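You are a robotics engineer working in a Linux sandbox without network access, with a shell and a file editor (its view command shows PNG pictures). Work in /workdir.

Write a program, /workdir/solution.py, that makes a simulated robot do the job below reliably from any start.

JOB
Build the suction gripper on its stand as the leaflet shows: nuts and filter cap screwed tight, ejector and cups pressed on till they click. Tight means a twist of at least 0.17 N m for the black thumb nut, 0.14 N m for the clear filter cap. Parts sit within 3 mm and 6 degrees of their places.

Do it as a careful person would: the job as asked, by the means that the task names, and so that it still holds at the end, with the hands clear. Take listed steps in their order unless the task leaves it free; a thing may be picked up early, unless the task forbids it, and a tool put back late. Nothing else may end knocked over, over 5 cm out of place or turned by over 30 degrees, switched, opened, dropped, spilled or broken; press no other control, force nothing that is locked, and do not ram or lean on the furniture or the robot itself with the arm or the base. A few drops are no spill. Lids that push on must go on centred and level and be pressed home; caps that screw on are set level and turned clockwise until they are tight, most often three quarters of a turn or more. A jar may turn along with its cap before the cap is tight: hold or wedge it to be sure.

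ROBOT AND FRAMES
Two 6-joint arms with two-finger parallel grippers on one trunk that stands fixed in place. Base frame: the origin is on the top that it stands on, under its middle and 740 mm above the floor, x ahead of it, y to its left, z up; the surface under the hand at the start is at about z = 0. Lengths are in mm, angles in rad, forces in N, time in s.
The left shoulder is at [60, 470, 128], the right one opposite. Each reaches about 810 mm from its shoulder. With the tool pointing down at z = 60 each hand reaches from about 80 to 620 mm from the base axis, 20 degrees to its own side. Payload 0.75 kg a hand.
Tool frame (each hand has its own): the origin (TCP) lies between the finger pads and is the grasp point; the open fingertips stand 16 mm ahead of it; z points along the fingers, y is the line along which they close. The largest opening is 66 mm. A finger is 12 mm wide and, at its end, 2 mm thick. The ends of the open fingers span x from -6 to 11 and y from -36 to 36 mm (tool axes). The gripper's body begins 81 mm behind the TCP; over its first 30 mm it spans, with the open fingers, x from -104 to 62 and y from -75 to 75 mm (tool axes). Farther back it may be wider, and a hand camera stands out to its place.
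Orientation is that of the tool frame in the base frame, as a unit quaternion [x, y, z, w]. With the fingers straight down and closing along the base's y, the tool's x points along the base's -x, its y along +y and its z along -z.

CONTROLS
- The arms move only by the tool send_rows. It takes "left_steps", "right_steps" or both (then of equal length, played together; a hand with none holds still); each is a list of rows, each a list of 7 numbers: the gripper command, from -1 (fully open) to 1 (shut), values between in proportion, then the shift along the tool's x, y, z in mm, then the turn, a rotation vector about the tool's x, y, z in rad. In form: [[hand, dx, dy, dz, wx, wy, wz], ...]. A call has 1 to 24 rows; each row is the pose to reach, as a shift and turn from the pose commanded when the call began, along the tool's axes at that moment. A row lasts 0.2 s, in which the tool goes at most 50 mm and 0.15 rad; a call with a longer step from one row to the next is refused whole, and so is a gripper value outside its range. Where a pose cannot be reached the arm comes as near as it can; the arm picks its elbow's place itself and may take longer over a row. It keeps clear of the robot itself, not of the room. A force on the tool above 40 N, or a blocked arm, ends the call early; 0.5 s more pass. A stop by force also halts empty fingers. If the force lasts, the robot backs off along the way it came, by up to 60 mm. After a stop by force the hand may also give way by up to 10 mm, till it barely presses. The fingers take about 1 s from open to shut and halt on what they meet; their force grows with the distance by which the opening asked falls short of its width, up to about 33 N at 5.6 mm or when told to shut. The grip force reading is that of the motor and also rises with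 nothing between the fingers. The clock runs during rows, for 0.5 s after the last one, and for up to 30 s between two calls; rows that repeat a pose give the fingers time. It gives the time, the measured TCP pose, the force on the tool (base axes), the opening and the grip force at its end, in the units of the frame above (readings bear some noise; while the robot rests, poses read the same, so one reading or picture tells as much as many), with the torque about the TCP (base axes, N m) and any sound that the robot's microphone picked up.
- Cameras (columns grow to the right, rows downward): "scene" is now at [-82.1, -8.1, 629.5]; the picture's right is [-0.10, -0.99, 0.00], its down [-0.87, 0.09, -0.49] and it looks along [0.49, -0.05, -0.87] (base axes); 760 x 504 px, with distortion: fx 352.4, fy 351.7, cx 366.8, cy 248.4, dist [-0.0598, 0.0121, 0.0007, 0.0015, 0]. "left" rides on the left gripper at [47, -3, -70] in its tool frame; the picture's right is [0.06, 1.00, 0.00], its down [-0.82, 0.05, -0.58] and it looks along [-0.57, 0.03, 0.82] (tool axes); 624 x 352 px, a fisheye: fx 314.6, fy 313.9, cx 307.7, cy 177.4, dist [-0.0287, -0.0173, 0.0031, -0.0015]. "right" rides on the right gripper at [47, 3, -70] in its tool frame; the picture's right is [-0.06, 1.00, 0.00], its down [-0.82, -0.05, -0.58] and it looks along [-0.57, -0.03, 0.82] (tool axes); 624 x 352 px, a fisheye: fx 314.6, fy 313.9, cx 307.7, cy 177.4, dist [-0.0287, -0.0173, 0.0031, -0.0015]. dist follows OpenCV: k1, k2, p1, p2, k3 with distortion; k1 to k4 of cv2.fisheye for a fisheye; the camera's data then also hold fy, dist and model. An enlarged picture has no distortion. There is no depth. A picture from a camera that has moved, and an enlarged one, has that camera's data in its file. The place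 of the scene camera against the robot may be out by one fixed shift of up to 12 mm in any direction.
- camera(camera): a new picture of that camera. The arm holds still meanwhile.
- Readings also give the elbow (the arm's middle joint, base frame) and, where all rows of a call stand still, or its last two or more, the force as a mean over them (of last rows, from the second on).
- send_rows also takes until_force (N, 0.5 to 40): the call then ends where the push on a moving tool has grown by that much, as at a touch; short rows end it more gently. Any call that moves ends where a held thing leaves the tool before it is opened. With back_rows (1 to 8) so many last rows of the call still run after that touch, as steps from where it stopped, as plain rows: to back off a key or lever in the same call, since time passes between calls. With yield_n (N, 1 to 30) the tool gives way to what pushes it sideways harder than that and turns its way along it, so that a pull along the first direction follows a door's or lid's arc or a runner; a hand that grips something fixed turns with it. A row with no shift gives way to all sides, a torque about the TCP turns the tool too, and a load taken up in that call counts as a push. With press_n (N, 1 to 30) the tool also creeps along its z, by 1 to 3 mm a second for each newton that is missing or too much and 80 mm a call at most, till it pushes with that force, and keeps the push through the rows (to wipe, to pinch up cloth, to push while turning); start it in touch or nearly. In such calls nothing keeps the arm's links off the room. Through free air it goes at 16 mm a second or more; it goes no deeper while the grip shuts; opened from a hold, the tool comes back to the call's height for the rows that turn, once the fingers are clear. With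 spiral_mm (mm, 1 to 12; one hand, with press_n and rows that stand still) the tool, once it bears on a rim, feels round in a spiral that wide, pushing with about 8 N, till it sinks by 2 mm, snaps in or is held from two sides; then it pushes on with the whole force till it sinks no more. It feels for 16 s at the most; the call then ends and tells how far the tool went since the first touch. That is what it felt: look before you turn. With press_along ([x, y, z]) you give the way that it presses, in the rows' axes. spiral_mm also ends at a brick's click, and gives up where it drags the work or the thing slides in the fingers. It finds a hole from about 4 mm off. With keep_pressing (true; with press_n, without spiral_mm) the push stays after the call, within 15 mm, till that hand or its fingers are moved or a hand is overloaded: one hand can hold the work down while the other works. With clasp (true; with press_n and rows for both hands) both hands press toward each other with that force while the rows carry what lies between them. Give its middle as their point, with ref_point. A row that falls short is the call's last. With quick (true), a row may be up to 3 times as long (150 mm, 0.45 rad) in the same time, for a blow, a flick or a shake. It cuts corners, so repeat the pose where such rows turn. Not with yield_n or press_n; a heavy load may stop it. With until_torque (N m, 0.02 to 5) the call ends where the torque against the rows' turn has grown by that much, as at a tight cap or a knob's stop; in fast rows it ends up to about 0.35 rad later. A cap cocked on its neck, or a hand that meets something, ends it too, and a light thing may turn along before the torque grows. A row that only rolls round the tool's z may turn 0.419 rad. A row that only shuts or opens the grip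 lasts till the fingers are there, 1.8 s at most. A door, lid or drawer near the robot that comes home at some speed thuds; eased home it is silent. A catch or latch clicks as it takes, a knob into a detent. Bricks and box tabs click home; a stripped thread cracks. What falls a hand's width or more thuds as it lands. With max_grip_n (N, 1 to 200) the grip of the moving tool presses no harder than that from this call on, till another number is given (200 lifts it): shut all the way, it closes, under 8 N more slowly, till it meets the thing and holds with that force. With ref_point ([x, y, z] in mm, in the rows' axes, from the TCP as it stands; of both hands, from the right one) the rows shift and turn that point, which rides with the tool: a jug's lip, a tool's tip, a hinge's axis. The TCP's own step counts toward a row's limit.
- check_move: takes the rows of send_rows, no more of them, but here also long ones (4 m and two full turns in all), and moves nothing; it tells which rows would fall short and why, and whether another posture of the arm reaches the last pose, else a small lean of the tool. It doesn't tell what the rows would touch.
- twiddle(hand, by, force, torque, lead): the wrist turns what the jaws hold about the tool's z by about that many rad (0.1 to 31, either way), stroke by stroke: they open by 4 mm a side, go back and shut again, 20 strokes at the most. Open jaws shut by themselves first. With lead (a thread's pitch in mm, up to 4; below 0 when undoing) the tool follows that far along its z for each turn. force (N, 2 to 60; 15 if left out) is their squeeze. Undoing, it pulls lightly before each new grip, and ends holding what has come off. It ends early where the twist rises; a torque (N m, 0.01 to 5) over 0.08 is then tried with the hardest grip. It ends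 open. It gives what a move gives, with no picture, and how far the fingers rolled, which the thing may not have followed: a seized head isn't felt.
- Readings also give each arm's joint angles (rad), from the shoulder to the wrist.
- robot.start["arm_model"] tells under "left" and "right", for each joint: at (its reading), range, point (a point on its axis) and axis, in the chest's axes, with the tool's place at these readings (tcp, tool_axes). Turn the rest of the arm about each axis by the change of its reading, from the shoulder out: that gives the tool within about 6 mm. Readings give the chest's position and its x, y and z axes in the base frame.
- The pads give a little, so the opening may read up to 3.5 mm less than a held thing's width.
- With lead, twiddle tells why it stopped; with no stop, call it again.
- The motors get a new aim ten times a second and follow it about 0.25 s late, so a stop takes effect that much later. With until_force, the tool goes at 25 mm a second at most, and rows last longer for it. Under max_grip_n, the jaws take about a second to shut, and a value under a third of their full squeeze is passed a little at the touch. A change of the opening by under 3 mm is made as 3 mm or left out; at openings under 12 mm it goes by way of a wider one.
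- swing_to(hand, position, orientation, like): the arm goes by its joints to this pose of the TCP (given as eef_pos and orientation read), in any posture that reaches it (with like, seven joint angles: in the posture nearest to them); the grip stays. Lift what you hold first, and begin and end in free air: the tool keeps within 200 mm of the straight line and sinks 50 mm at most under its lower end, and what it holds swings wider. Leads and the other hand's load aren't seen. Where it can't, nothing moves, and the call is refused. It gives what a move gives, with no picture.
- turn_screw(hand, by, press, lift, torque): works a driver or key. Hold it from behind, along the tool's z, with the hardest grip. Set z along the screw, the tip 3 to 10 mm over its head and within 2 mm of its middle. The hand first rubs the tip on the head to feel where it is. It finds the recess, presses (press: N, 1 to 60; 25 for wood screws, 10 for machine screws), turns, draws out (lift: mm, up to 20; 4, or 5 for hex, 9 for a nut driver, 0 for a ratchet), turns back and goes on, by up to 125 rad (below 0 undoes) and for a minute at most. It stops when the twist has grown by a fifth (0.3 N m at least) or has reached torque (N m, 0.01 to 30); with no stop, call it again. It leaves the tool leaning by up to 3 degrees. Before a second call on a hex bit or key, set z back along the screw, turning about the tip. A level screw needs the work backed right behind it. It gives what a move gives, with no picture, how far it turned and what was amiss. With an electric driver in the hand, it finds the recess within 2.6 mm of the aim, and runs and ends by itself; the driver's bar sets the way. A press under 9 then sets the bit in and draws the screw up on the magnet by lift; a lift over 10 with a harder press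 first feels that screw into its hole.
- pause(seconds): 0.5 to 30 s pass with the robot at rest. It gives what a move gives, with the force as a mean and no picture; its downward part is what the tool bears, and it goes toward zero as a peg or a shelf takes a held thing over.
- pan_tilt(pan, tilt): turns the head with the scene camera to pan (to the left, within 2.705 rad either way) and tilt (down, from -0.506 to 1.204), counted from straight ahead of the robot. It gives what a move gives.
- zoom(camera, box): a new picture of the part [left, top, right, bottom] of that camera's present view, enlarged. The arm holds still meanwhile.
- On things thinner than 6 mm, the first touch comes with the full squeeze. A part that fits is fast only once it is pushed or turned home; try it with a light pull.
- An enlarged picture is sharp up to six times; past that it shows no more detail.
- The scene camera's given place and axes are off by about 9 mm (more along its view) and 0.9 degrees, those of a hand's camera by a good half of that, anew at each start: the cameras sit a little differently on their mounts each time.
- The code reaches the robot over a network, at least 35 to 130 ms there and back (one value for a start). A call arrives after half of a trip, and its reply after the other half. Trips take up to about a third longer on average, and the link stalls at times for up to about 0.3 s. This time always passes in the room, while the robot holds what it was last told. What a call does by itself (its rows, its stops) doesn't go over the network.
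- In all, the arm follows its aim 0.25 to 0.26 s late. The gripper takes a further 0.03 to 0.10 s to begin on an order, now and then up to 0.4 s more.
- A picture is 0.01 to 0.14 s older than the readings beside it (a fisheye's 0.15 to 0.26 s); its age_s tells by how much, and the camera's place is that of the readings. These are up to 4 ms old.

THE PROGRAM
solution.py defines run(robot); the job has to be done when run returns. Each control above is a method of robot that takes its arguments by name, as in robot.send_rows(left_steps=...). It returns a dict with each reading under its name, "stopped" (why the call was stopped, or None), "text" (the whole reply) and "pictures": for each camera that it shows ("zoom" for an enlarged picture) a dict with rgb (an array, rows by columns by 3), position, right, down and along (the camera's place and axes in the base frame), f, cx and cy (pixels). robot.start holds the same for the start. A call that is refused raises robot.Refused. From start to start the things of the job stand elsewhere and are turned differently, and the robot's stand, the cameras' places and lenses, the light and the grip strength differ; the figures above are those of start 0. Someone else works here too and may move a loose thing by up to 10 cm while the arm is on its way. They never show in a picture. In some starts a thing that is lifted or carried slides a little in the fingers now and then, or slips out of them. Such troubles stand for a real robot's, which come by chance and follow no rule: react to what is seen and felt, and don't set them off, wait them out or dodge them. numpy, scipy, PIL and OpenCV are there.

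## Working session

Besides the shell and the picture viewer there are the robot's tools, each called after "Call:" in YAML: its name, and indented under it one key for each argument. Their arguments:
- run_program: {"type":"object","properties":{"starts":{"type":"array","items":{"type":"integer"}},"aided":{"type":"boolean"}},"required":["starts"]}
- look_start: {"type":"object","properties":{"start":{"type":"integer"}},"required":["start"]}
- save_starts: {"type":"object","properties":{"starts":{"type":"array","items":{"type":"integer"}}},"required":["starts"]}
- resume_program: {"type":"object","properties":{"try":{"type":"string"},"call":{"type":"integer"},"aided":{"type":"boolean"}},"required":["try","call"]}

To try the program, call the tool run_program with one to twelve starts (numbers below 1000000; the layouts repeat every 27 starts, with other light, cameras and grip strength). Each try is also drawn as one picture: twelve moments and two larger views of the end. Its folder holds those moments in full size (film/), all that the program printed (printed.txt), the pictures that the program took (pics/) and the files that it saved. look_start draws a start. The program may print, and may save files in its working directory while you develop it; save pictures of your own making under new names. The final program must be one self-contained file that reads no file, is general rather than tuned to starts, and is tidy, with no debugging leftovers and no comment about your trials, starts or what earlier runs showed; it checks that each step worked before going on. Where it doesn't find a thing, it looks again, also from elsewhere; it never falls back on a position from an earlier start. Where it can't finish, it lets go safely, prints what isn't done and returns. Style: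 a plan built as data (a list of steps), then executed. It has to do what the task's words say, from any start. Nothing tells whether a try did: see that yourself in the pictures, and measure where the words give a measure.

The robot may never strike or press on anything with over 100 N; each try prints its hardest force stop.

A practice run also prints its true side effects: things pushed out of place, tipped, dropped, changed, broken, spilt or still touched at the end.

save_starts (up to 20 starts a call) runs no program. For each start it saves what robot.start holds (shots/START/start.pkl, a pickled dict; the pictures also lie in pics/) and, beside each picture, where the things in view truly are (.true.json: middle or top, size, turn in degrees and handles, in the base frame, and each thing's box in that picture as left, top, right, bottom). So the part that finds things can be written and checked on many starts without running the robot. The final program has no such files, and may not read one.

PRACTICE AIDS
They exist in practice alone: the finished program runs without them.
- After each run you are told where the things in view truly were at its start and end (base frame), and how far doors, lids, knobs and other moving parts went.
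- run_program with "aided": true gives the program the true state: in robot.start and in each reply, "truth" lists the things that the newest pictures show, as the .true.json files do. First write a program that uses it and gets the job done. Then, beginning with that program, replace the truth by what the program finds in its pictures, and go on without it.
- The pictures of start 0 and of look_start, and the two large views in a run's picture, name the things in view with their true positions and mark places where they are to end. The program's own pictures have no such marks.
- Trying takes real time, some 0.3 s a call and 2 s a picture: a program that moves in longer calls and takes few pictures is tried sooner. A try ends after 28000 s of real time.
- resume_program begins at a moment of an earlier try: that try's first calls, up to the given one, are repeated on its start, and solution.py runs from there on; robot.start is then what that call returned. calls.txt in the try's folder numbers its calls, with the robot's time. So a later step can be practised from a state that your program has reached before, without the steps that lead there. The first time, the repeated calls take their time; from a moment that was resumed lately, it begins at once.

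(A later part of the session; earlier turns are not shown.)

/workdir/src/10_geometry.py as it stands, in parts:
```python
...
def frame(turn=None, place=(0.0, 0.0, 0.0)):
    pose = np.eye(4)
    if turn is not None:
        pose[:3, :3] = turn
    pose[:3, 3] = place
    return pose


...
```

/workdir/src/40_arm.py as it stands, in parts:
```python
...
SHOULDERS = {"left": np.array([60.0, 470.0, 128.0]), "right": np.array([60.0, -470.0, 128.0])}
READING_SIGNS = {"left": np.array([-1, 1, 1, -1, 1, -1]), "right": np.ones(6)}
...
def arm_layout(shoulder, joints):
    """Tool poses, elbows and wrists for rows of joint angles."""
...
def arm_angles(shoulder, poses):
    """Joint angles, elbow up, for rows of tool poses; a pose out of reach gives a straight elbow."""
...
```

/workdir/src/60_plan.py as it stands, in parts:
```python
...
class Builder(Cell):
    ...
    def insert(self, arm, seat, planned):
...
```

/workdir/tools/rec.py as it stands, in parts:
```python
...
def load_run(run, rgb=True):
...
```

```bash
cd /workdir; cat src/50_cell.py src/60_plan.py src/dev.py; tail -n +151 runs/016_start3/log.txt | cut -c1-300
```

```text
# ---------------------------------------------------------------- looking and handling

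HEAD_TILT = 1.15
PARKS = {"left": (380, 430, 250), "right": (380, -400, 250)}
VANTAGES = {"left": ((250, 250, 130, 0), (250, 120, 140, -60), (250, 60, 140, -120)),
            "right": ((250, -300, 130, 0), (250, -120, 140, 60), (230, -60, 130, 120))}


class Trouble(Exception):
    """Something didn't go as expected."""


class Cell:
    """The robot at its bench: what it knows, and the skills that the steps are made of."""

    def __init__(self, robot):
        self.robot, self.bench = robot, Bench()
        self.arms = [Arm(robot, name) for name in SHOULDERS]
        self.head, self.failures = None, []

    def travel(self, arm, pose):
        """Bring the tool to a true pose by a clear way; the other arm makes room first."""
        for other in self.arms:
            if other is not arm and norm(other.pose()[:3, 3] - PARKS[other.name]) > 60 and self.head is not None:
                self.park(other)
        self.move(arm, pose)

    def move(self, arm, pose):
        if norm(gap(pose, arm.pose()) * [1, 1, 1, 100, 100, 100]) > 120:
            arm.fix = np.eye(4)
        cost, corners = route(self.bench.relief([arm.part]), arm, pose)
        arm.bear_for(raised(pose, -25))
        reply = arm.come_down(corners, 28 if arm.part else 40)
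        note('  move', arm.name, 'cost', cost, pose[:3, 3].round(), deg6(gap(arm.pose(), pose)))  #DEV
        if reply["stopped"] or norm(arm.pose()[:3, 3] - pose[:3, 3]) > 30:
            raise Trouble(f"the {arm.name} arm fell short: {reply['stopped']}")

    def park(self, arm):
        self.move(arm, frame(FINGERS_DOWN, PARKS[arm.name]))

    def head_picture(self):
        """The whole bench, stitched from enlargements of the head camera's view."""
        lens = self.robot.start["pictures"]["scene"]
        size = np.array(lens["rgb"].shape[1::-1])
        tile = np.round(0.68 * lens["f"] * size / size[0])
        pictures = []
        for middle in itertools.product((-0.53, 0.05, 0.62), (-0.31, -0.02, 0.26)):
            corner = np.clip(np.round([lens["cx"], lens["cy"]] + lens["f"] * np.array(middle) - tile / 2), 0, size - tile)
            box = np.r_[corner, corner + tile].astype(int).tolist()
            pictures.append(self.robot.zoom(camera="scene", box=box)["pictures"]["zoom"])
        return stitched(pictures)

    def survey(self):
        """Park the arms and bring the map of the bench up to date with the head camera."""
        bench = self.bench
        for arm in self.arms:
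            if norm(arm.pose()[:3, 3] - PARKS[arm.name]) > 30:
                self.park(arm)
        if self.head is None:
            self.robot.pan_tilt(pan=0.0, tilt=HEAD_TILT)
            view = self.first_sight(self.head_picture())
        else:
            view = View(self.head_picture(), *self.head)
        bench.things = [thing for thing in bench.things if thing.fitted or score(view, thing, bench.bodies()) > GOOD_SCORE
                        or view.share_seen(thing, bench.bodies()) < 0.4]
        bench.find_large(view)
        bench.find_small(view)
        note('survey', [(t.kind.name, round(t.score, 2), t.middle.round().tolist()) for t in bench.things if not t.fitted])  #DEV
        show(view, bench.bodies(), 'survey')  #DEV
        return view

    def first_sight(self, picture):
        """Find where the head camera truly is, from the arms' bases and the large things on the bench."""
        bench, bases = self.bench, self.bench.fixtures[:2]
        balance = View(picture, np.eye(4)).white_balance()
        view = View(picture, camera_pose(picture), balance)
        locate(view, bases, view, stiffness((11, 11, 14, 0.7, 0.7, 0.7)))
        bench.trace(view)
        bench.find_large(view)
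        for reaches in ((6, 4, 2), (4, 2)):
            free = {body: tied(body, (20, 20, 0.05, 0.02, 0.02, 3)) for body in bench.landmarks()}
            fit([view], bench.landmarks() + bases, free | {view: stiffness((12, 12, 12, 1, 1, 1))}, reaches=reaches)
        bench.trace(view)
        bench.fixtures += [Body(KEEPER_REST, raised(keeper.pose, -keeper.kind.lift)) for keeper in bench.named("keeper")]
        for stand in bench.named("stand"):
            stand.fitted = True
        self.head = view.pose, balance
        return view

    def calibrate(self, arm):
        """Learn the arm's errors from pictures of the bench taken in several postures."""
        arm.grip, mounted, sightings = -1.0, False, 0
        for x, y, z, yaw in VANTAGES[arm.name]:
            self.travel(arm, frame(rot_z(yaw * DEGREE) @ FINGERS_DOWN, (x, y, z)))
            mounted = mounted or arm.calibrate()
            sightings += mounted and self.localise(arm, arm.look(WIDE))
        if sightings < 2:
            raise Trouble(f"the {arm.name} hand's camera couldn't be placed")

    def localise(self, arm, view, anchors=()):
        """Correct the arm's pose by the large things in the picture, above all by the anchors."""
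        others, fingers, guess = self.bench.bodies([arm.part]), view.riders, view.pose
        if arm.part:
            view.riders = [*fingers, Body(arm.part.shape, inverse(arm.mount) @ arm.hold)]
        loose = [body for body in self.bench.landmarks() if body in others and body not in anchors
                 and view.holds(view.project(apply(body.pose, body.shape.dots)), -60).mean() > 0.1]
        result = 0.0
        if loose or anchors:
            information = np.linalg.inv(arm.camera_doubt()[1])
            result, information = locate(view, [*anchors, *loose], view, information, others, loose)
        note('  localise', result, [b.kind.name[:6] for b in (*anchors, *loose)], deg6(gap(view.pose @ inverse(arm.mount), guess @ inverse(arm.mount))))  #DEV
        if result > FAIR_SCORE:
            arm.learn(view.pose, information)
        view.pose, view.riders = arm.pose() @ arm.mount, fingers
        return result > FAIR_SCORE

    def refind(self, view, thing, spreads, axes=np.eye(3)):
        """Fit a thing that is about where it is thought to be, trying ever wider spreads. Returns if it is there."""
        others, start, tries = self.bench.bodies(), thing.pose, []
        for spread in spreads:
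            thing.pose = start
            result, _ = locate(view, [thing], thing, tied(thing, spread, axes), others)
            tries.append((result - 0.04 * len(tries), thing.pose))
            if result > FAIR_SCORE:
                break
        thing.score, pose = max(tries, key=lambda entry: entry[0])
        thing.pose = thing.kind.like(pose, start) if thing.score > POOR_SCORE else start
        note('  refind', thing.kind.name, [round(t[0], 2) for t in tries], np.r_[thing.middle - apply(start, thing.shape.middle), deg6(gap(thing.pose, start))[3:]])  #DEV
        show(view, [b for b in others if b is thing or norm(b.middle - thing.middle) < 200], thing.kind.name)  #DEV
        return thing.score > POOR_SCORE

    def spot(self, view, thing):
        turn = 140 / thing.shape.radius
        if not self.refind(view, thing, ((2.5, 2.5, 0.8, turn / 8, turn / 8, turn), (7, 7, 6, turn, turn, 2 * turn))):
            raise Trouble(f"the {thing.kind.name} isn't where it was")

    def measure(self, arm, view):
        """Find how the part sits in the fingers."""
        part, turn = arm.part, 100 / arm.part.shape.radius
        part.pose = arm.pose() @ arm.hold
        spreads = ((2, 0.7, 2, turn / 3, turn, turn / 3), (5, 1, 6, turn, 5 * turn, turn))
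        if not self.refind(view, part, spreads, arm.pose()[:3, :3]):
            raise Trouble(f"the {part.kind.name} isn't seen in the fingers")
        arm.hold = inverse(arm.pose()) @ part.pose

    def pick(self, move):
        """Take the thing as planned. Returns False, with nothing taken, if it lies otherwise than was thought."""
        arm, thing = move.arm, move.thing
        planned = thing.pose @ move.grip
        arm.grip = grip_for(best_opening(self.bench.relief([thing]), planned, move.width))
        self.travel(arm, raised(planned, HOVER))
        view = arm.look(WIDE)
        self.localise(arm, view)
        self.spot(view, thing)
        if norm(gap(thing.pose @ move.grip, planned) * [1, 1, 1, 30, 30, 30]) > 6:
            return False
        height = min(thing.skin[:, 2].max() - planned[2, 3] + 25, 42)
        for _ in range(3):
            arm.settle(raised(thing.pose @ move.grip, height), within=1.0)
            self.spot(arm.look(CLOSE), thing)
            if norm(gap(thing.pose @ move.grip, arm.pose())[:2]) < 1.5:
                break
        arm.glide(thing.pose @ move.grip)
        note('  at grip', deg6(gap(arm.pose(), thing.pose @ move.grip)))  #DEV
        show(arm.look(CLOSE), [thing], 'open')  #DEV
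        reply = arm.set_opening(0)
        note('  shut', arm.opening, reply[arm.name + '_grip_force'], deg6(gap(arm.pose(), thing.pose @ move.grip)))  #DEV
        if not move.width - 6 < arm.opening < move.width + 4:
            self.failures.append(planned)
            raise Trouble(f"the fingers closed to {arm.opening} mm on the {thing.kind.name}")
        arm.part, arm.hold = thing, inverse(arm.pose()) @ thing.pose
        arm.hold[1, 3] -= apply(arm.hold, move.grip[:3, 3])[1]
        show(arm.look(CLOSE), [thing], 'shut')  #DEV
        arm.glide(raised(arm.pose(), HOVER), 12)
        self.measure(arm, arm.look(CLOSE))
        return True

    def let_go(self, arm, rise):
        """Open the fingers as far as there is room, and rise."""
        part, arm.part = arm.part, None
        part.pose = arm.pose() @ arm.hold
        arm.set_opening(best_opening(self.bench.relief([part]), arm.pose(), arm.opening + 1.5))
        arm.glide(raised(arm.pose(), rise), 10)

    def set_down(self, arm, destination):
        """Put the held part on the bench at this pose, and see how it has come to rest."""
        part = arm.part
        self.travel(arm, raised(destination @ inverse(arm.hold), 40))
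        view = arm.look(WIDE)
        self.localise(arm, view)
        self.measure(arm, view)
        tool = part.kind.like(destination, part.pose) @ inverse(arm.hold)
        arm.settle(raised(tool, 12), within=2.0)
        arm.glide(raised(tool, -1.0), 4)
        self.let_go(arm, HOVER)
        part.pose = frame(destination[:3, :3], np.r_[part.pose[:2, 3], destination[2, 3]])
        self.spot(arm.look(CLOSE), part)

    def line_up(self, arm, seat, anchors, height):
        """Bring the held part straight over its seat. Returns the tool's pose with the part home."""
        part = arm.part
        for attempt in range(5):
            view = arm.look(CLOSE if attempt else WIDE)
            if part.kind.small:
                self.localise(arm, view, anchors)
            self.measure(arm, view)
            home = part.kind.like(seat, part.pose)
            miss = gap(part.pose, home)
            note('  line up', deg6(miss))  #DEV
            if attempt and norm(miss[:2]) < 0.6 + 0.2 * attempt and norm(miss[3:]) * part.shape.radius < 1 + 0.3 * attempt:
                break
            arm.settle(raised(home @ inverse(arm.hold), height))
        return home @ inverse(arm.hold)
# ---------------------------------------------------------------- the steps

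# A seat: the part, its place in the manifold's frame, and how far it sinks from its first touch to that place.
Seat = collections.namedtuple("Seat", "part place depth")
ATTEMPTS = 8


class Builder(Cell):
    """The steps of the leaflet."""

    def __init__(self, robot):
        super().__init__(robot)
        self.seated = {}

    def base(self):
        """The thing that the next part goes on."""
        return next((thing for thing in self.bench.named("manifold") if thing.fitted), self.bench.named("stand")[0])

    def pose_of(self, seat):
        base = self.base()
        return base.pose @ shift(*seat.place) @ shift(z=STAND_TOP * (base.kind.name == "stand"))

    def prepare(self):
        self.survey()
        for arm in reversed(self.arms):
            self.calibrate(arm)

    def clear_stand(self, seats):
        """Set aside the small parts that lie where the assembly will cover them."""
        for _ in range(2 * ATTEMPTS):
            back = inverse(self.base().pose)
            near = [thing for thing in self.bench.things if thing.kind.small
                    and (np.abs(apply(back, thing.skin)[:, :2]) < (135, 60)).all(1).any()]
            if not near:
                return
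            moves = [first_move(self.bench, self.arms, thing, self.pose_of(seat), seat.depth, self.failures, False, True)
                     for thing in near for seat in [next(seat for seat in seats if seat.part == thing.kind.name)]]
            move = min(moves, key=lambda move: move.cost)
            if self.pick(move):
                self.set_down(move.arm, move.destination)

    def put(self, seat):
        """Bring a part to its seat, by way of the bench if it has to be turned or passed to the other hand."""
        for _ in range(ATTEMPTS):
            things = self.bench.loose(seat.part)
            move = best_move(self.bench, self.arms, things, self.pose_of(seat), seat.depth, self.failures)
            note(' plan', move.arm.name, move.cost, move.thing.middle.round(), 'final' if move.final else move.destination[:3, 3].round(), 'w', move.width, 'tilts', [round(np.degrees(np.arccos(-(p @ move.grip)[2, 2].clip(-1, 1)))) for p in (move.thing.pose, move.destination)])  #DEV
            if not self.pick(move):
                continue
            if move.final:
                return self.insert(move.arm, seat, move.destination)
            self.set_down(move.arm, move.destination)

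    def insert(self, arm, seat, planned):
        part, base = arm.part, self.base()
        tool = planned @ inverse(arm.hold)
        if not part.kind.small:
            self.travel(arm, shift(-75, 35, seat.depth + 45) @ tool)
            self.localise(arm, arm.look(WIDE), [base])
        self.travel(arm, raised(tool, seat.depth + 30))
        wrong = _DEV.setdefault('offs', [0, 1.5, 0, 2.5]).pop(0) if seat.part == 'plunger' else 0  #DEV
        tool = self.line_up(arm, self.pose_of(seat) @ shift(wrong * 0.7, wrong * 0.7), [base], seat.depth + 10)
        reply = arm.glide(raised(tool, seat.depth + 1), 3)
        note('  near', deg6(gap(arm.pose(), tool)), reply[arm.name + '_wrist_force'])  #DEV
        view = arm.look(CLOSE); self.localise(arm, view, [base]); self.measure(arm, view); note('  seen', deg6(gap(part.pose, part.kind.like(self.pose_of(seat), part.pose))))  #DEV
        reply = arm.push(8, spiral_mm=4)
        note('  sunk', deg6(gap(arm.pose(), tool)), reply[arm.name + '_wrist_force'])  #DEV
        view = arm.look(CLOSE); self.localise(arm, view, [base]); self.measure(arm, view); note('  seen', deg6(gap(part.pose, part.kind.like(self.pose_of(seat), part.pose))))  #DEV
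        self.let_go(arm, HOVER)
        view = arm.look(WIDE)
        self.localise(arm, view, [base])
        part.pose = home = part.kind.like(self.pose_of(seat), part.pose)
        self.spot(view, part)
        note('  seated', deg6(gap(part.pose, home)))  #DEV
        part.fitted, self.seated[seat] = True, part


MANIFOLD_SEAT = Seat("manifold", (0, 0, 0), 15)
PLUNGER_SEATS = [Seat("plunger", (x, y, 8), 12) for x, y in PLUNGER_PLACES]
KEEPER_SEAT = Seat("keeper", (-43, 0, 23), 40)
NUT_SEATS = [Seat("nut", (x, y, 31), 15) for x, y in STUD_PLACES]
FILTER_SEAT = Seat("filter", (*BOSS_PLACE, 28), 12)
CAP_SEAT = Seat("cap", (*BOSS_PLACE, 20), 30)
EJECTOR_SEAT = Seat("ejector", (59, 0, 12), 8)
CUP_SEATS = [Seat("cup", (x, y, 54), 9) for x, y in sorted(PLUNGER_PLACES)]

PLAN = [
    ("prepare",),
    ("clear_stand", [PLUNGER_SEATS[0], NUT_SEATS[0], FILTER_SEAT, CAP_SEAT, EJECTOR_SEAT, CUP_SEATS[0]]),
    ("put", MANIFOLD_SEAT),
    *[("put", seat) for seat in PLUNGER_SEATS],
    ("put", KEEPER_SEAT),
]


def run(robot):
    builder = Builder(robot)
    first = resume(builder)  #DEV
    for number, (action, *arguments) in enumerate(PLAN):
        if number < first: continue  #DEV
        checkpoint(builder, number); note('STEP', number, action, *arguments[:1])  #DEV
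        getattr(builder, action)(*arguments)
# ---- development harness
import pickle as _pickle, time as _time, traceback as _tb, os as _os, json as _json
cv2.setNumThreads(1)
np.set_printoptions(linewidth=220, suppress=True, precision=1)
class Recorder:
    def __init__(s, robot):
        s._r = robot; s.start = robot.start; s.Refused = robot.Refused; s.n = 0; s.t = 0; s.truth = None
        s._f = open('rec.pkl', 'wb'); _pickle.dump(robot.start, s._f)
    def __getattr__(s, name):
        def call(**kw):
            s.n += 1
            r = getattr(s._r, name)(**kw); s.t = r.get('time', s.t)
            d = dict(r); d['pictures'] = {k: {a: b for a, b in v.items() if a != 'rgb'} for k, v in r['pictures'].items()}
            _pickle.dump((s.n, name, kw, d), s._f); s._f.flush()
            if r.get('stopped'): note('STOPPED', name, r['stopped'])
            extra = [l for l in r['text'].split('\n') if l and not l.startswith(('time', 'left_', 'right_', 'chest', 'head', 'left joints', 'right joints'))]
            if extra and name not in ('zoom', 'camera'): note('TEXT', name, ' / '.join(extra)[:600])
            return r
        return call
_DEV = {}
def note(*a):
    if 'log' not in _DEV: _DEV['log'] = open('log.txt', 'w')
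    R = _DEV.get('robot')
    print('[%d %.0fs c%.0f]' % (R.n, R.t, _time.process_time()) if R else '', *[('%.2f' % x if isinstance(x, (float, np.floating)) else x) for x in a], file=_DEV['log'], flush=True)
def show(view, bodies, tag):
    im = np.clip(view.rgb[:, :, ::-1], 0, 255).astype(np.uint8).copy()
    for b in bodies:
        P, uv, n, pt = view.edges(b, bodies, 9.0)
        if not len(P): continue
        pl, st = view.steps_across(uv, n, 3); ok = ((np.abs(pl) < 1.2) & (st > 0)).any(1)
        for u, o in zip(uv, ok): cv2.circle(im, tuple((u * 16).astype(int)), 16, (0, 255, 0) if o else (255, 0, 255), -1, cv2.LINE_AA, 4)
    _os.makedirs('dbg', exist_ok=True); n = _DEV['robot'].n
    cv2.putText(im, '%d %s' % (n, tag), (5, 22), 0, 0.7, (0, 255, 255), 2)
    cv2.imwrite('dbg/%04d_%s.jpg' % (n, tag.replace(' ', '_')), im)
    with open('views.pkl', 'ab') as f: _pickle.dump((n, tag, view.pose, [(r.pose) for r in view.riders], [(b.kind.name, b.pose) for b in bodies if isinstance(b, Thing)]), f)
def deg6(g): return np.asarray(g) * [1, 1, 1, 57.3, 57.3, 57.3]
def checkpoint(builder, number):
    B = builder.bench; R = _DEV['robot']
    st = dict(step=number, call=R.n, time=R.t, pictures={k: v for k, v in R.start['pictures'].items()} if number == 0 else None, head=builder.head, low=B.low, high=B.high,
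              rests=[b.pose for b in B.fixtures[3:]], things=[(t.kind.name, t.pose, t.fitted, t.score) for t in B.things],
              seated=[(tuple(s)[:2], B.things.index(t)) for s, t in builder.seated.items() if t in B.things],
              arms=[{k: v for k, v in a.__dict__.items() if k not in ('robot', 'part')} for a in builder.arms])
    if _DEV.get('pictures') and st['pictures'] is None and not _DEV.get('saved'): st['pictures'] = _DEV['pictures']
    _DEV['saved'] = True
    with open('states.pkl', 'ab') as f: _pickle.dump(st, f)
def resume(builder):
    if not _RESUME: return 0
    run, step = _RESUME; f = open('/workdir/runs/%s/states.pkl' % run, 'rb'); S = []
    while True:
        try: S.append(_pickle.load(f))
        except EOFError: break
    st = [s for s in S if s['step'] == step][0]; B = builder.bench
    _DEV['robot'].n = st['call']
    builder.head, B.low, B.high = st['head'], st['low'], st['high']
    B.fixtures += [Body(KEEPER_REST, p) for p in st['rests']]
    for n, p, fitted, sc in st['things']:
        t = Thing(KINDS[n], p); t.fitted, t.score = fitted, sc; B.things.append(t)
    seats = [a[1] for a in PLAN if len(a) > 1 and isinstance(a[1], Seat)]
    for (name, place), k in st['seated']:
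        builder.seated[min((s for s in seats if s.part == name), key=lambda s: norm(np.subtract(s.place, place)))] = B.things[k]
    for a, d in zip(builder.arms, st['arms']): a.__dict__.update(d)
    return step
_run = run
def run(robot):
    _DEV['robot'] = R = Recorder(robot)
    if _RESUME:
        _DEV['pictures'] = _pickle.load(open('/workdir/runs/%s/states.pkl' % _RESUME[0], 'rb'))['pictures']
        R.start = _pickle.load(open('/workdir/runs/%s/rec.pkl' % _RESUME[0], 'rb')); R.start['pictures'] = _DEV['pictures']
    try: _run(R)
    except Exception: note(_tb.format_exc()); print(_tb.format_exc()[-600:])
[170 301s c12]   localise 0.87 ['manifo', 'stand'] [ 0.6  0.  -0.3  0.  -0.1  0.1]
[170 301s c12]   refind plunger [0.51] [0.  0.1 0.7 0.3 0.3 0. ]
[170 301s c12]   seen [ 3.8 -1.9 13.3  0.2 -0.2 -0. ]
[171 318s c12] TEXT send_rows the right tool went since the first touch: [-0.4, 0.0, -0.6]
[171 318s c12]   sunk [ 3.8  0.  10.6  0.4 -1.   0.4] [-2.3, 0.0, 7.7]
[172 318s c12]   localise 0.86 ['manifo', 'stand'] [-0.1  0.1  0.   0.   0.1 -0. ]
[172 318s c12]   refind plunger [0.55] [-0.3  0.  -1.1 -0.2  0.  -0. ]
[172 318s c12]   seen [ 4.5 -0.6 10.1  0.7 -0.7 -0. ]
[175 322s c12]   localise 0.87 ['manifo', 'stand', 'wide t', 'long t', 'keeper'] [-0.1 -0.3 -0.4  0.  -0.1 -0.1]
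[175 322s c12]   refind plunger [0.22, 0.33] [0. 0. 0. 0. 0. 0.]
[175 322s c13] Traceback (most recent call last):
  File "solution.py", line 1660, in run
    try: _run(R)
         ~~~~^^^
  File "solution.py", line 1588, in run
    getattr(builder, action)(*arguments)
    ~~~~~~~~~~~~~~~~~~~~~~~~^^^^^^^^^^^^
  File "solution.py", line 1537, in put
    return self.insert(move.arm, seat, move.destination)
           ~~~~~~~~~~~^^^^^^^^^^^^^^^^^^^^^^^^^^^^^^^^^^
  File "solution.py", line 1559, in insert
    self.spot(view, part)
    ~~~~~~~~~^^^^^^^^^^^^
  File "solution.py", line 1406, in spot
    raise Trouble(f"the {thing.kind.name} isn't where it was")
<run_path>.Trouble: the plunger isn't where it was
```

```bash
cd /workdir; ls runs/016_start3 runs/016_start3/dbg | head -80; ls pics start0 start0/pics shots | head -60; cat tools/mont.py; cat tools/rec.py; cat tools/lib.py
```

```text
runs/016_start3:
calls.txt
dbg
film
film.png
log.txt
pics
printed.txt
rec.pkl
solution.py
states.pkl
views.pkl

runs/016_start3/dbg:
0059_plunger.jpg
0061_plunger.jpg
0063_open.jpg
0065_shut.jpg
0067_plunger.jpg
0069_plunger.jpg
0071_plunger.jpg
0074_plunger.jpg
0076_plunger.jpg
0078_plunger.jpg
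0081_plunger.jpg
0084_plunger.jpg
0086_plunger.jpg
0088_open.jpg
0090_shut.jpg
0092_plunger.jpg
0095_plunger.jpg
0099_plunger.jpg
0102_plunger.jpg
0104_plunger.jpg
0106_plunger.jpg
0109_plunger.jpg
0113_plunger.jpg
0115_plunger.jpg
0117_open.jpg
0119_shut.jpg
0121_plunger.jpg
0124_plunger.jpg
0127_plunger.jpg
0129_plunger.jpg
0131_plunger.jpg
0134_plunger.jpg
0137_plunger.jpg
0139_plunger.jpg
0141_open.jpg
0143_shut.jpg
0145_plunger.jpg
0148_plunger.jpg
0151_plunger.jpg
0156_plunger.jpg
0161_plunger.jpg
0165_plunger.jpg
0170_plunger.jpg
0172_plunger.jpg
0175_plunger.jpg
pics:

shots:
0
1
10
11
12
13
2
3
4
5
6
7
8
9

start0:
pics

start0/pics:
000_left.json
000_left.png
000_right.json
000_right.png
000_scene.json
000_scene.png
import sys
from PIL import Image, ImageDraw
import os
out=sys.argv[1]; cols=int(sys.argv[2]); w=int(sys.argv[3]); fs=sys.argv[4:]
ims=[Image.open(f).convert('RGB') for f in fs]
ims=[im.resize((w,int(im.height*w/im.width)),Image.LANCZOS) for im in ims]
h=max(im.height for im in ims)
M=Image.new('RGB',(w*cols,h*((len(ims)+cols-1)//cols)))
for i,im in enumerate(ims):
    ImageDraw.Draw(im).text((3,3),os.path.basename(fs[i]),fill=(255,255,0)); M.paste(im,(w*(i%cols),h*(i//cols)))
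M.save(out)
# loads a run's records, with pictures
import pickle, glob, json, os, cv2, numpy as np
def load_run(run, rgb=True):
    d=f'/workdir/runs/{run}'; f=open(d+'/rec.pkl','rb'); start=pickle.load(f); calls=[]
    while True:
        try: calls.append(pickle.load(f))
        except Exception: break
    files=sorted(x for x in glob.glob(d+'/pics/*.png') if not os.path.basename(x).startswith('000'))
    k=0
    for n,name,kw,r in calls:
        for key,p in r['pictures'].items():
            if k<len(files):
                p['file']=files[k]
                if rgb: p['rgb']=cv2.imread(files[k])[:,:,::-1]
            k+=1
    return start,calls
def truth(s):
    t=[]
    for c in ('scene','left','right'): t+=json.load(open(f'/workdir/shots/{s%27}/pics/000_{c}.true.json'))['things']
    return list({(x['name'],tuple(x['centre'])):x for x in t}.values())
import glob, pickle, sys, os, time
_upto=os.environ.get('UPTO','99')
for _f in sorted(glob.glob('/workdir/src/[0-9][0-9]_*.py')):
    if os.path.basename(_f)[:2]<=_upto: exec(compile(open(_f).read(),_f,'exec'))
np.set_printoptions(linewidth=200,suppress=True,precision=2)
def load_pics(run):
    L=pickle.load(open(f'/workdir/runs/{run}/log.pkl','rb'))
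    out={}
    for e in L:
        if e['tag']=='pic':
            e['path']=f'/workdir/runs/{run}/'+e['file']; out[int(e['file'][1:4])]=e
    return out
def campose(m):
    return frame(Rotation.from_matrix(np.c_[m['right'],m['down'],m['along']]).as_matrix(),m['position'])
def mkview(e,**kw):
    p=dict(e['meta']); p['rgb']=cv2.imread(e['path'])[:,:,::-1]
    v=View(p,campose(p),**kw); v.e=e; return v
def overlay(view,bodies,others=(),k=1,gain=1.0):
    im=np.clip(view.rgb[:,:,::-1]*gain,0,255).astype(np.uint8).copy()
    if k!=1: im=cv2.resize(im,None,fx=k,fy=k,interpolation=cv2.INTER_CUBIC)
    for b in bodies:
        P,uv,n,pt=view.edges(b,(*bodies,*others))
        if not len(P): continue
        pl,st=view.steps_across(uv,n,3); ok=((np.abs(pl)<1.2)&(st>0)).any(1)
        for u,o in zip(uv,ok): cv2.circle(im,tuple((((u+0.5)*k-0.5)*16).astype(int)),20,(0,255,0) if o else (255,0,255),-1,cv2.LINE_AA,4)
    return im
def montage(ims,cols,path='/tmp/a.png',w=None):
    if w: ims=[cv2.resize(i,(w,int(i.shape[0]*w/i.shape[1])),interpolation=cv2.INTER_AREA) for i in ims]
    h=max(i.shape[0] for i in ims); w=max(i.shape[1] for i in ims)
    M=np.zeros((h*((len(ims)+cols-1)//cols),w*cols,3),np.uint8)
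    for k,i in enumerate(ims): M[h*(k//cols):h*(k//cols)+i.shape[0],w*(k%cols):w*(k%cols)+i.shape[1]]=i
    cv2.imwrite(path,M)
```

View /workdir/start0/pics/000_scene.png

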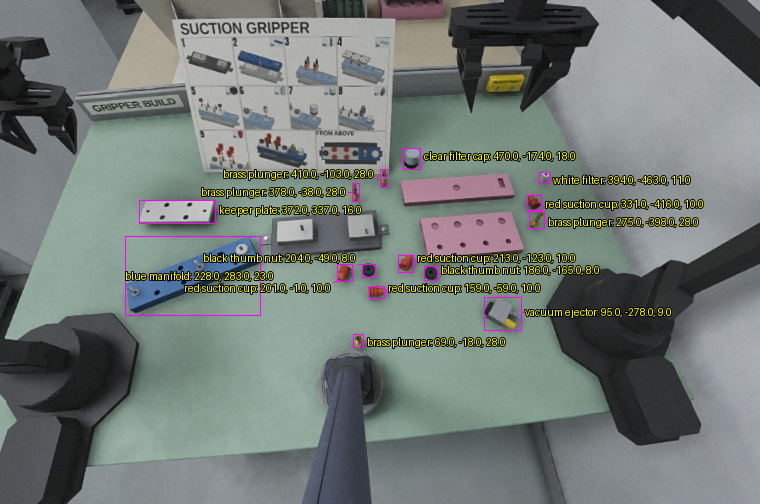

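```bash
cd /workdir; python3 tools/mont.py /tmp/a.png 4 480 runs/016_start3/dbg/{0076,0078,0081,0104,0106,0109,0141,0145,0151,0156,0170,0172}*.jpg; python3 -c "
from PIL import Image; print(Image.open('runs/016_start3/dbg/0076_plunger.jpg').size)"
```

```text
(624, 624)
```

View /tmp/a.png

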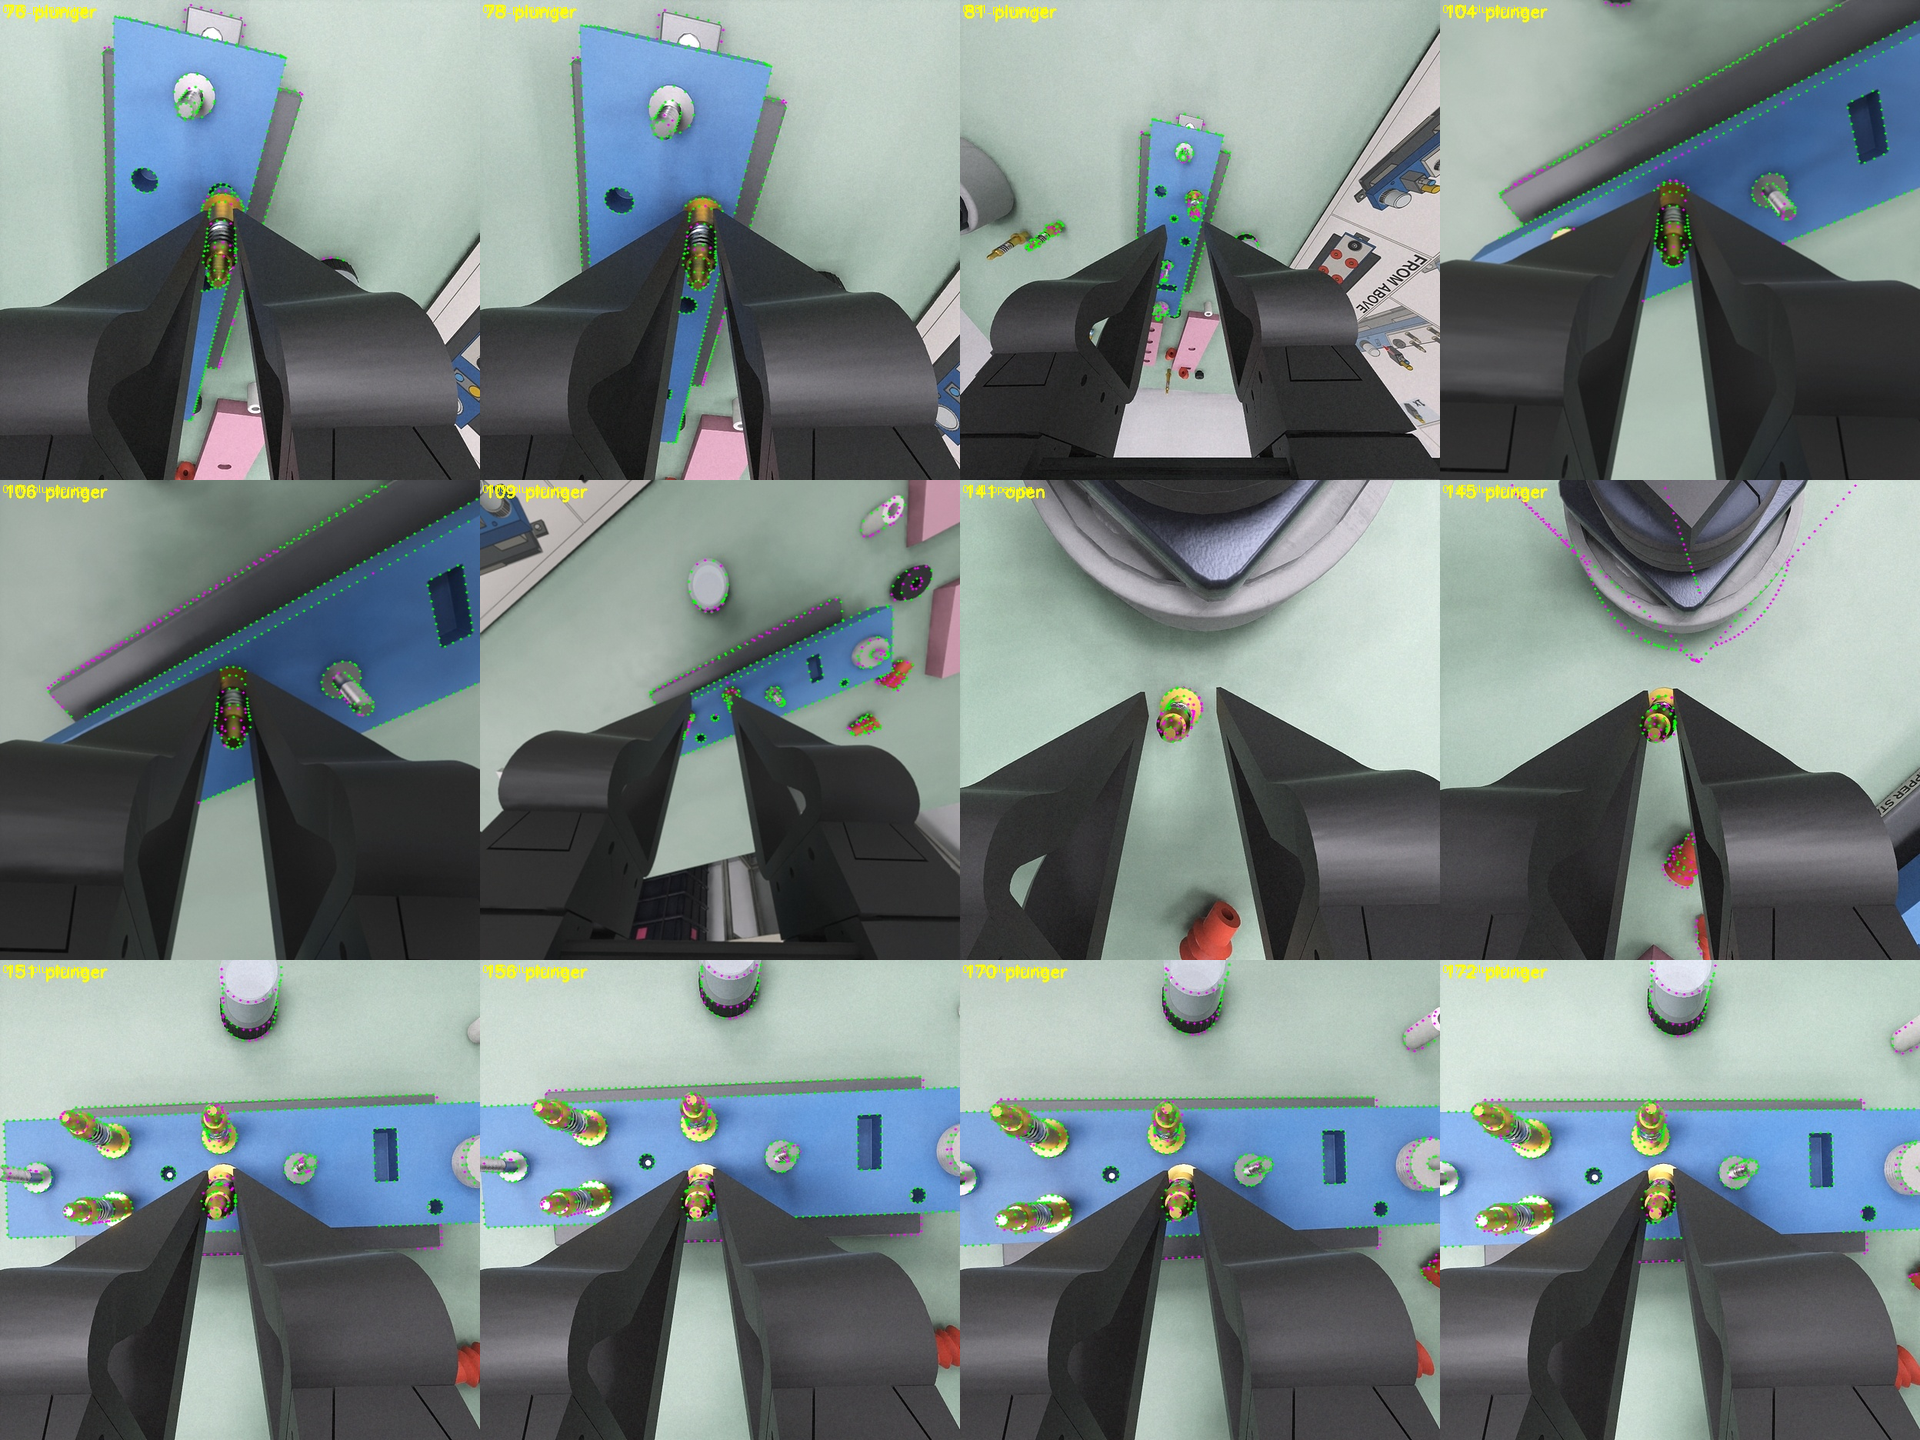

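```bash
cd /workdir; cat tools/j1.py; python3 - <<'E'
import sys; sys.path.insert(0,'tools')
from lib import *
from rec import *
start,calls=load_run('016_start3',rgb=False)
prev={}
for n,name,kw,r in calls:
    if name!='send_rows': continue
    h='left' if 'left_steps' in kw else 'right'
    j=arm_angles(SHOULDERS[h],frame(arm_layout(SHOULDERS[h],(np.delete(r[h+'_joint angles'],2)*READING_SIGNS[h])[None])[0][0][:3,:3],r[h+'_eef_pos'])[None])[0]
    if h in prev and n in (62,72,73,75,77,100,101,103,105,125,126,128,130,166,167,168,169,171):
        print(n,h,len(kw[h+'_steps']),'last step',np.round(kw[h+'_steps'][-1][1:4],1),'dj mrad',np.round((j-prev[h])*1000,1), r[h+'_wrist_force'])
    prev[h]=j
E
```

```text
exec(open('/workdir/tools/lib.py').read()); exec(open('/workdir/tools/rec.py').read())
def note(*a): pass
class Fake:
    def __init__(s,start): s.start=start
def track(run):
    st,C=load_run(run,False); A={h:Arm(Fake(st),h) for h in SHOULDERS}; cmd={h:a.stated(a.joints) for h,a in A.items()}; out={h:[] for h in A}
    for n,name,kw,r in C:
        if name!='send_rows': continue
        for h,a in A.items():
            if h+'_steps' in kw:
                before=a.joints.copy(); rows=kw[h+'_steps']; P=np.array([nudged(cmd[h],np.array(x[1:])) for x in rows]); cmd[h]=P[-1]; a.read(r)
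                out[h].append(dict(n=n,q0=before,q=a.joints.copy(),path=arm_angles(a.shoulder,P),force=np.array(r[h+'_wrist_force']),open=a.opening,raw=np.delete(r[h+'_joint angles'],2)*READING_SIGNS[h]))
                if r['stopped']: cmd[h]=a.stated(a.joints)
    return out
if __name__=='__main__':
    o=track(sys.argv[1])
    np.set_printoptions(precision=0,formatter={'float':lambda x:'%5.0f'%x})
    for e in o[sys.argv[2]]:
        if int(sys.argv[3])<=e['n']<=int(sys.argv[4]): print('%3d %2d'%(e['n'],len(e['path'])),'q',e['q'][[1,2,4]]*1000,'dq',(e['q']-e['q0'])*1000,'lag',(e['path'][-1]-e['q'])*1000,'F',e['force'])
62 right 9 last step [ 2.3 -1.6 37.2] dj mrad [ -2.6  59.1  53.4   0.  -99.5  -7.6] [-1.2, -0.1, 0.7]
72 right 9 last step [-1.1  0.2  2.6] dj mrad [ 1.4  5.1  4.  -7.   1.9  0.4] [0.1, 0.8, -0.4]
73 right 9 last step [ 0.5 -0.2 -0.7] dj mrad [  0.3  -6.    8.   -0.  -10.    0.3] [-0.1, -0.7, 0.3]
75 right 6 last step [-0.7  0.1  9.1] dj mrad [ -2.   13.3   4.8   0.1 -11.1  -1. ] [0.0, 0.9, 0.3]
77 right 3 last step [0. 0. 0.] dj mrad [  8.9  -2.7  49.8 -12.1 -60.1  27. ] [3.7, 2.9, 8.8]
100 left 9 last step [-0.9  0.4  1. ] dj mrad [ -2.7  -7.2  17.7   2.1 -19.4  -3.6] [-0.2, -0.3, -0.4]
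101 left 9 last step [ 0.8 -0.8 -0.3] dj mrad [  2.3   3.5 -10.4  -2.   11.9   1.2] [-0.1, -0.1, -0.1]
103 left 6 last step [-1.5 -0.8  9.6] dj mrad [ -0.3   8.9  18.3   0.  -25.2  -1.3] [0.4, 0.2, 0.3]
105 left 3 last step [0. 0. 0.] dj mrad [ 12.9  10.6  27.6 -25.1 -43.2  52.8] [-6.7, 0.5, 10.7]
125 right 8 last step [ 5.9  1.3 15.4] dj mrad [-15.9 -21.3  89.   -0.  -87.7   0.2] [-0.2, 0.8, 0.5]
126 right 9 last step [-1.7 -1.  -0.2] dj mrad [ 3.1  0.6  0.3  0.1 -4.  -2. ] [-0.4, -0.3, 1.1]
128 right 6 last step [-1.1  0.5  9.4] dj mrad [ -0.2  12.6  11.4  -7.1 -16.8   4.8] [-0.5, -0.4, 4.2]
130 right 3 last step [0. 0. 0.] dj mrad [  0.2 -21.9  80.7   2.1 -79.    3.2] [1.5, 0.5, 1.3]
166 right 8 last step [-1.5  1.3  5.1] dj mrad [ 34.2  37.1  -8.8 -99.1  41.3  58.4] [0.0, -0.3, 0.2]
167 right 9 last step [-0.5 -0.2 -0.5] dj mrad [  1.1  -7.1  12.4  -3.9 -11.7  -2. ] [1.0, -0.3, 0.4]
168 right 9 last step [-0.2 -0.4 -0.2] dj mrad [-1.6 -2.   0.2  5.5 -4.6 -4.1] [-0.9, -0.6, 0.7]
169 right 6 last step [-5.1 -0.7  7.7] dj mrad [ -0.6  18.7   4.3 -13.5  -4.6  21. ] [-0.5, -0.2, 0.3]
171 right 3 last step [0. 0. 0.] dj mrad [  1.6  -4.6  19.3 -14.3 -26.3  11.3] [-2.3, 0.0, 7.7]
```

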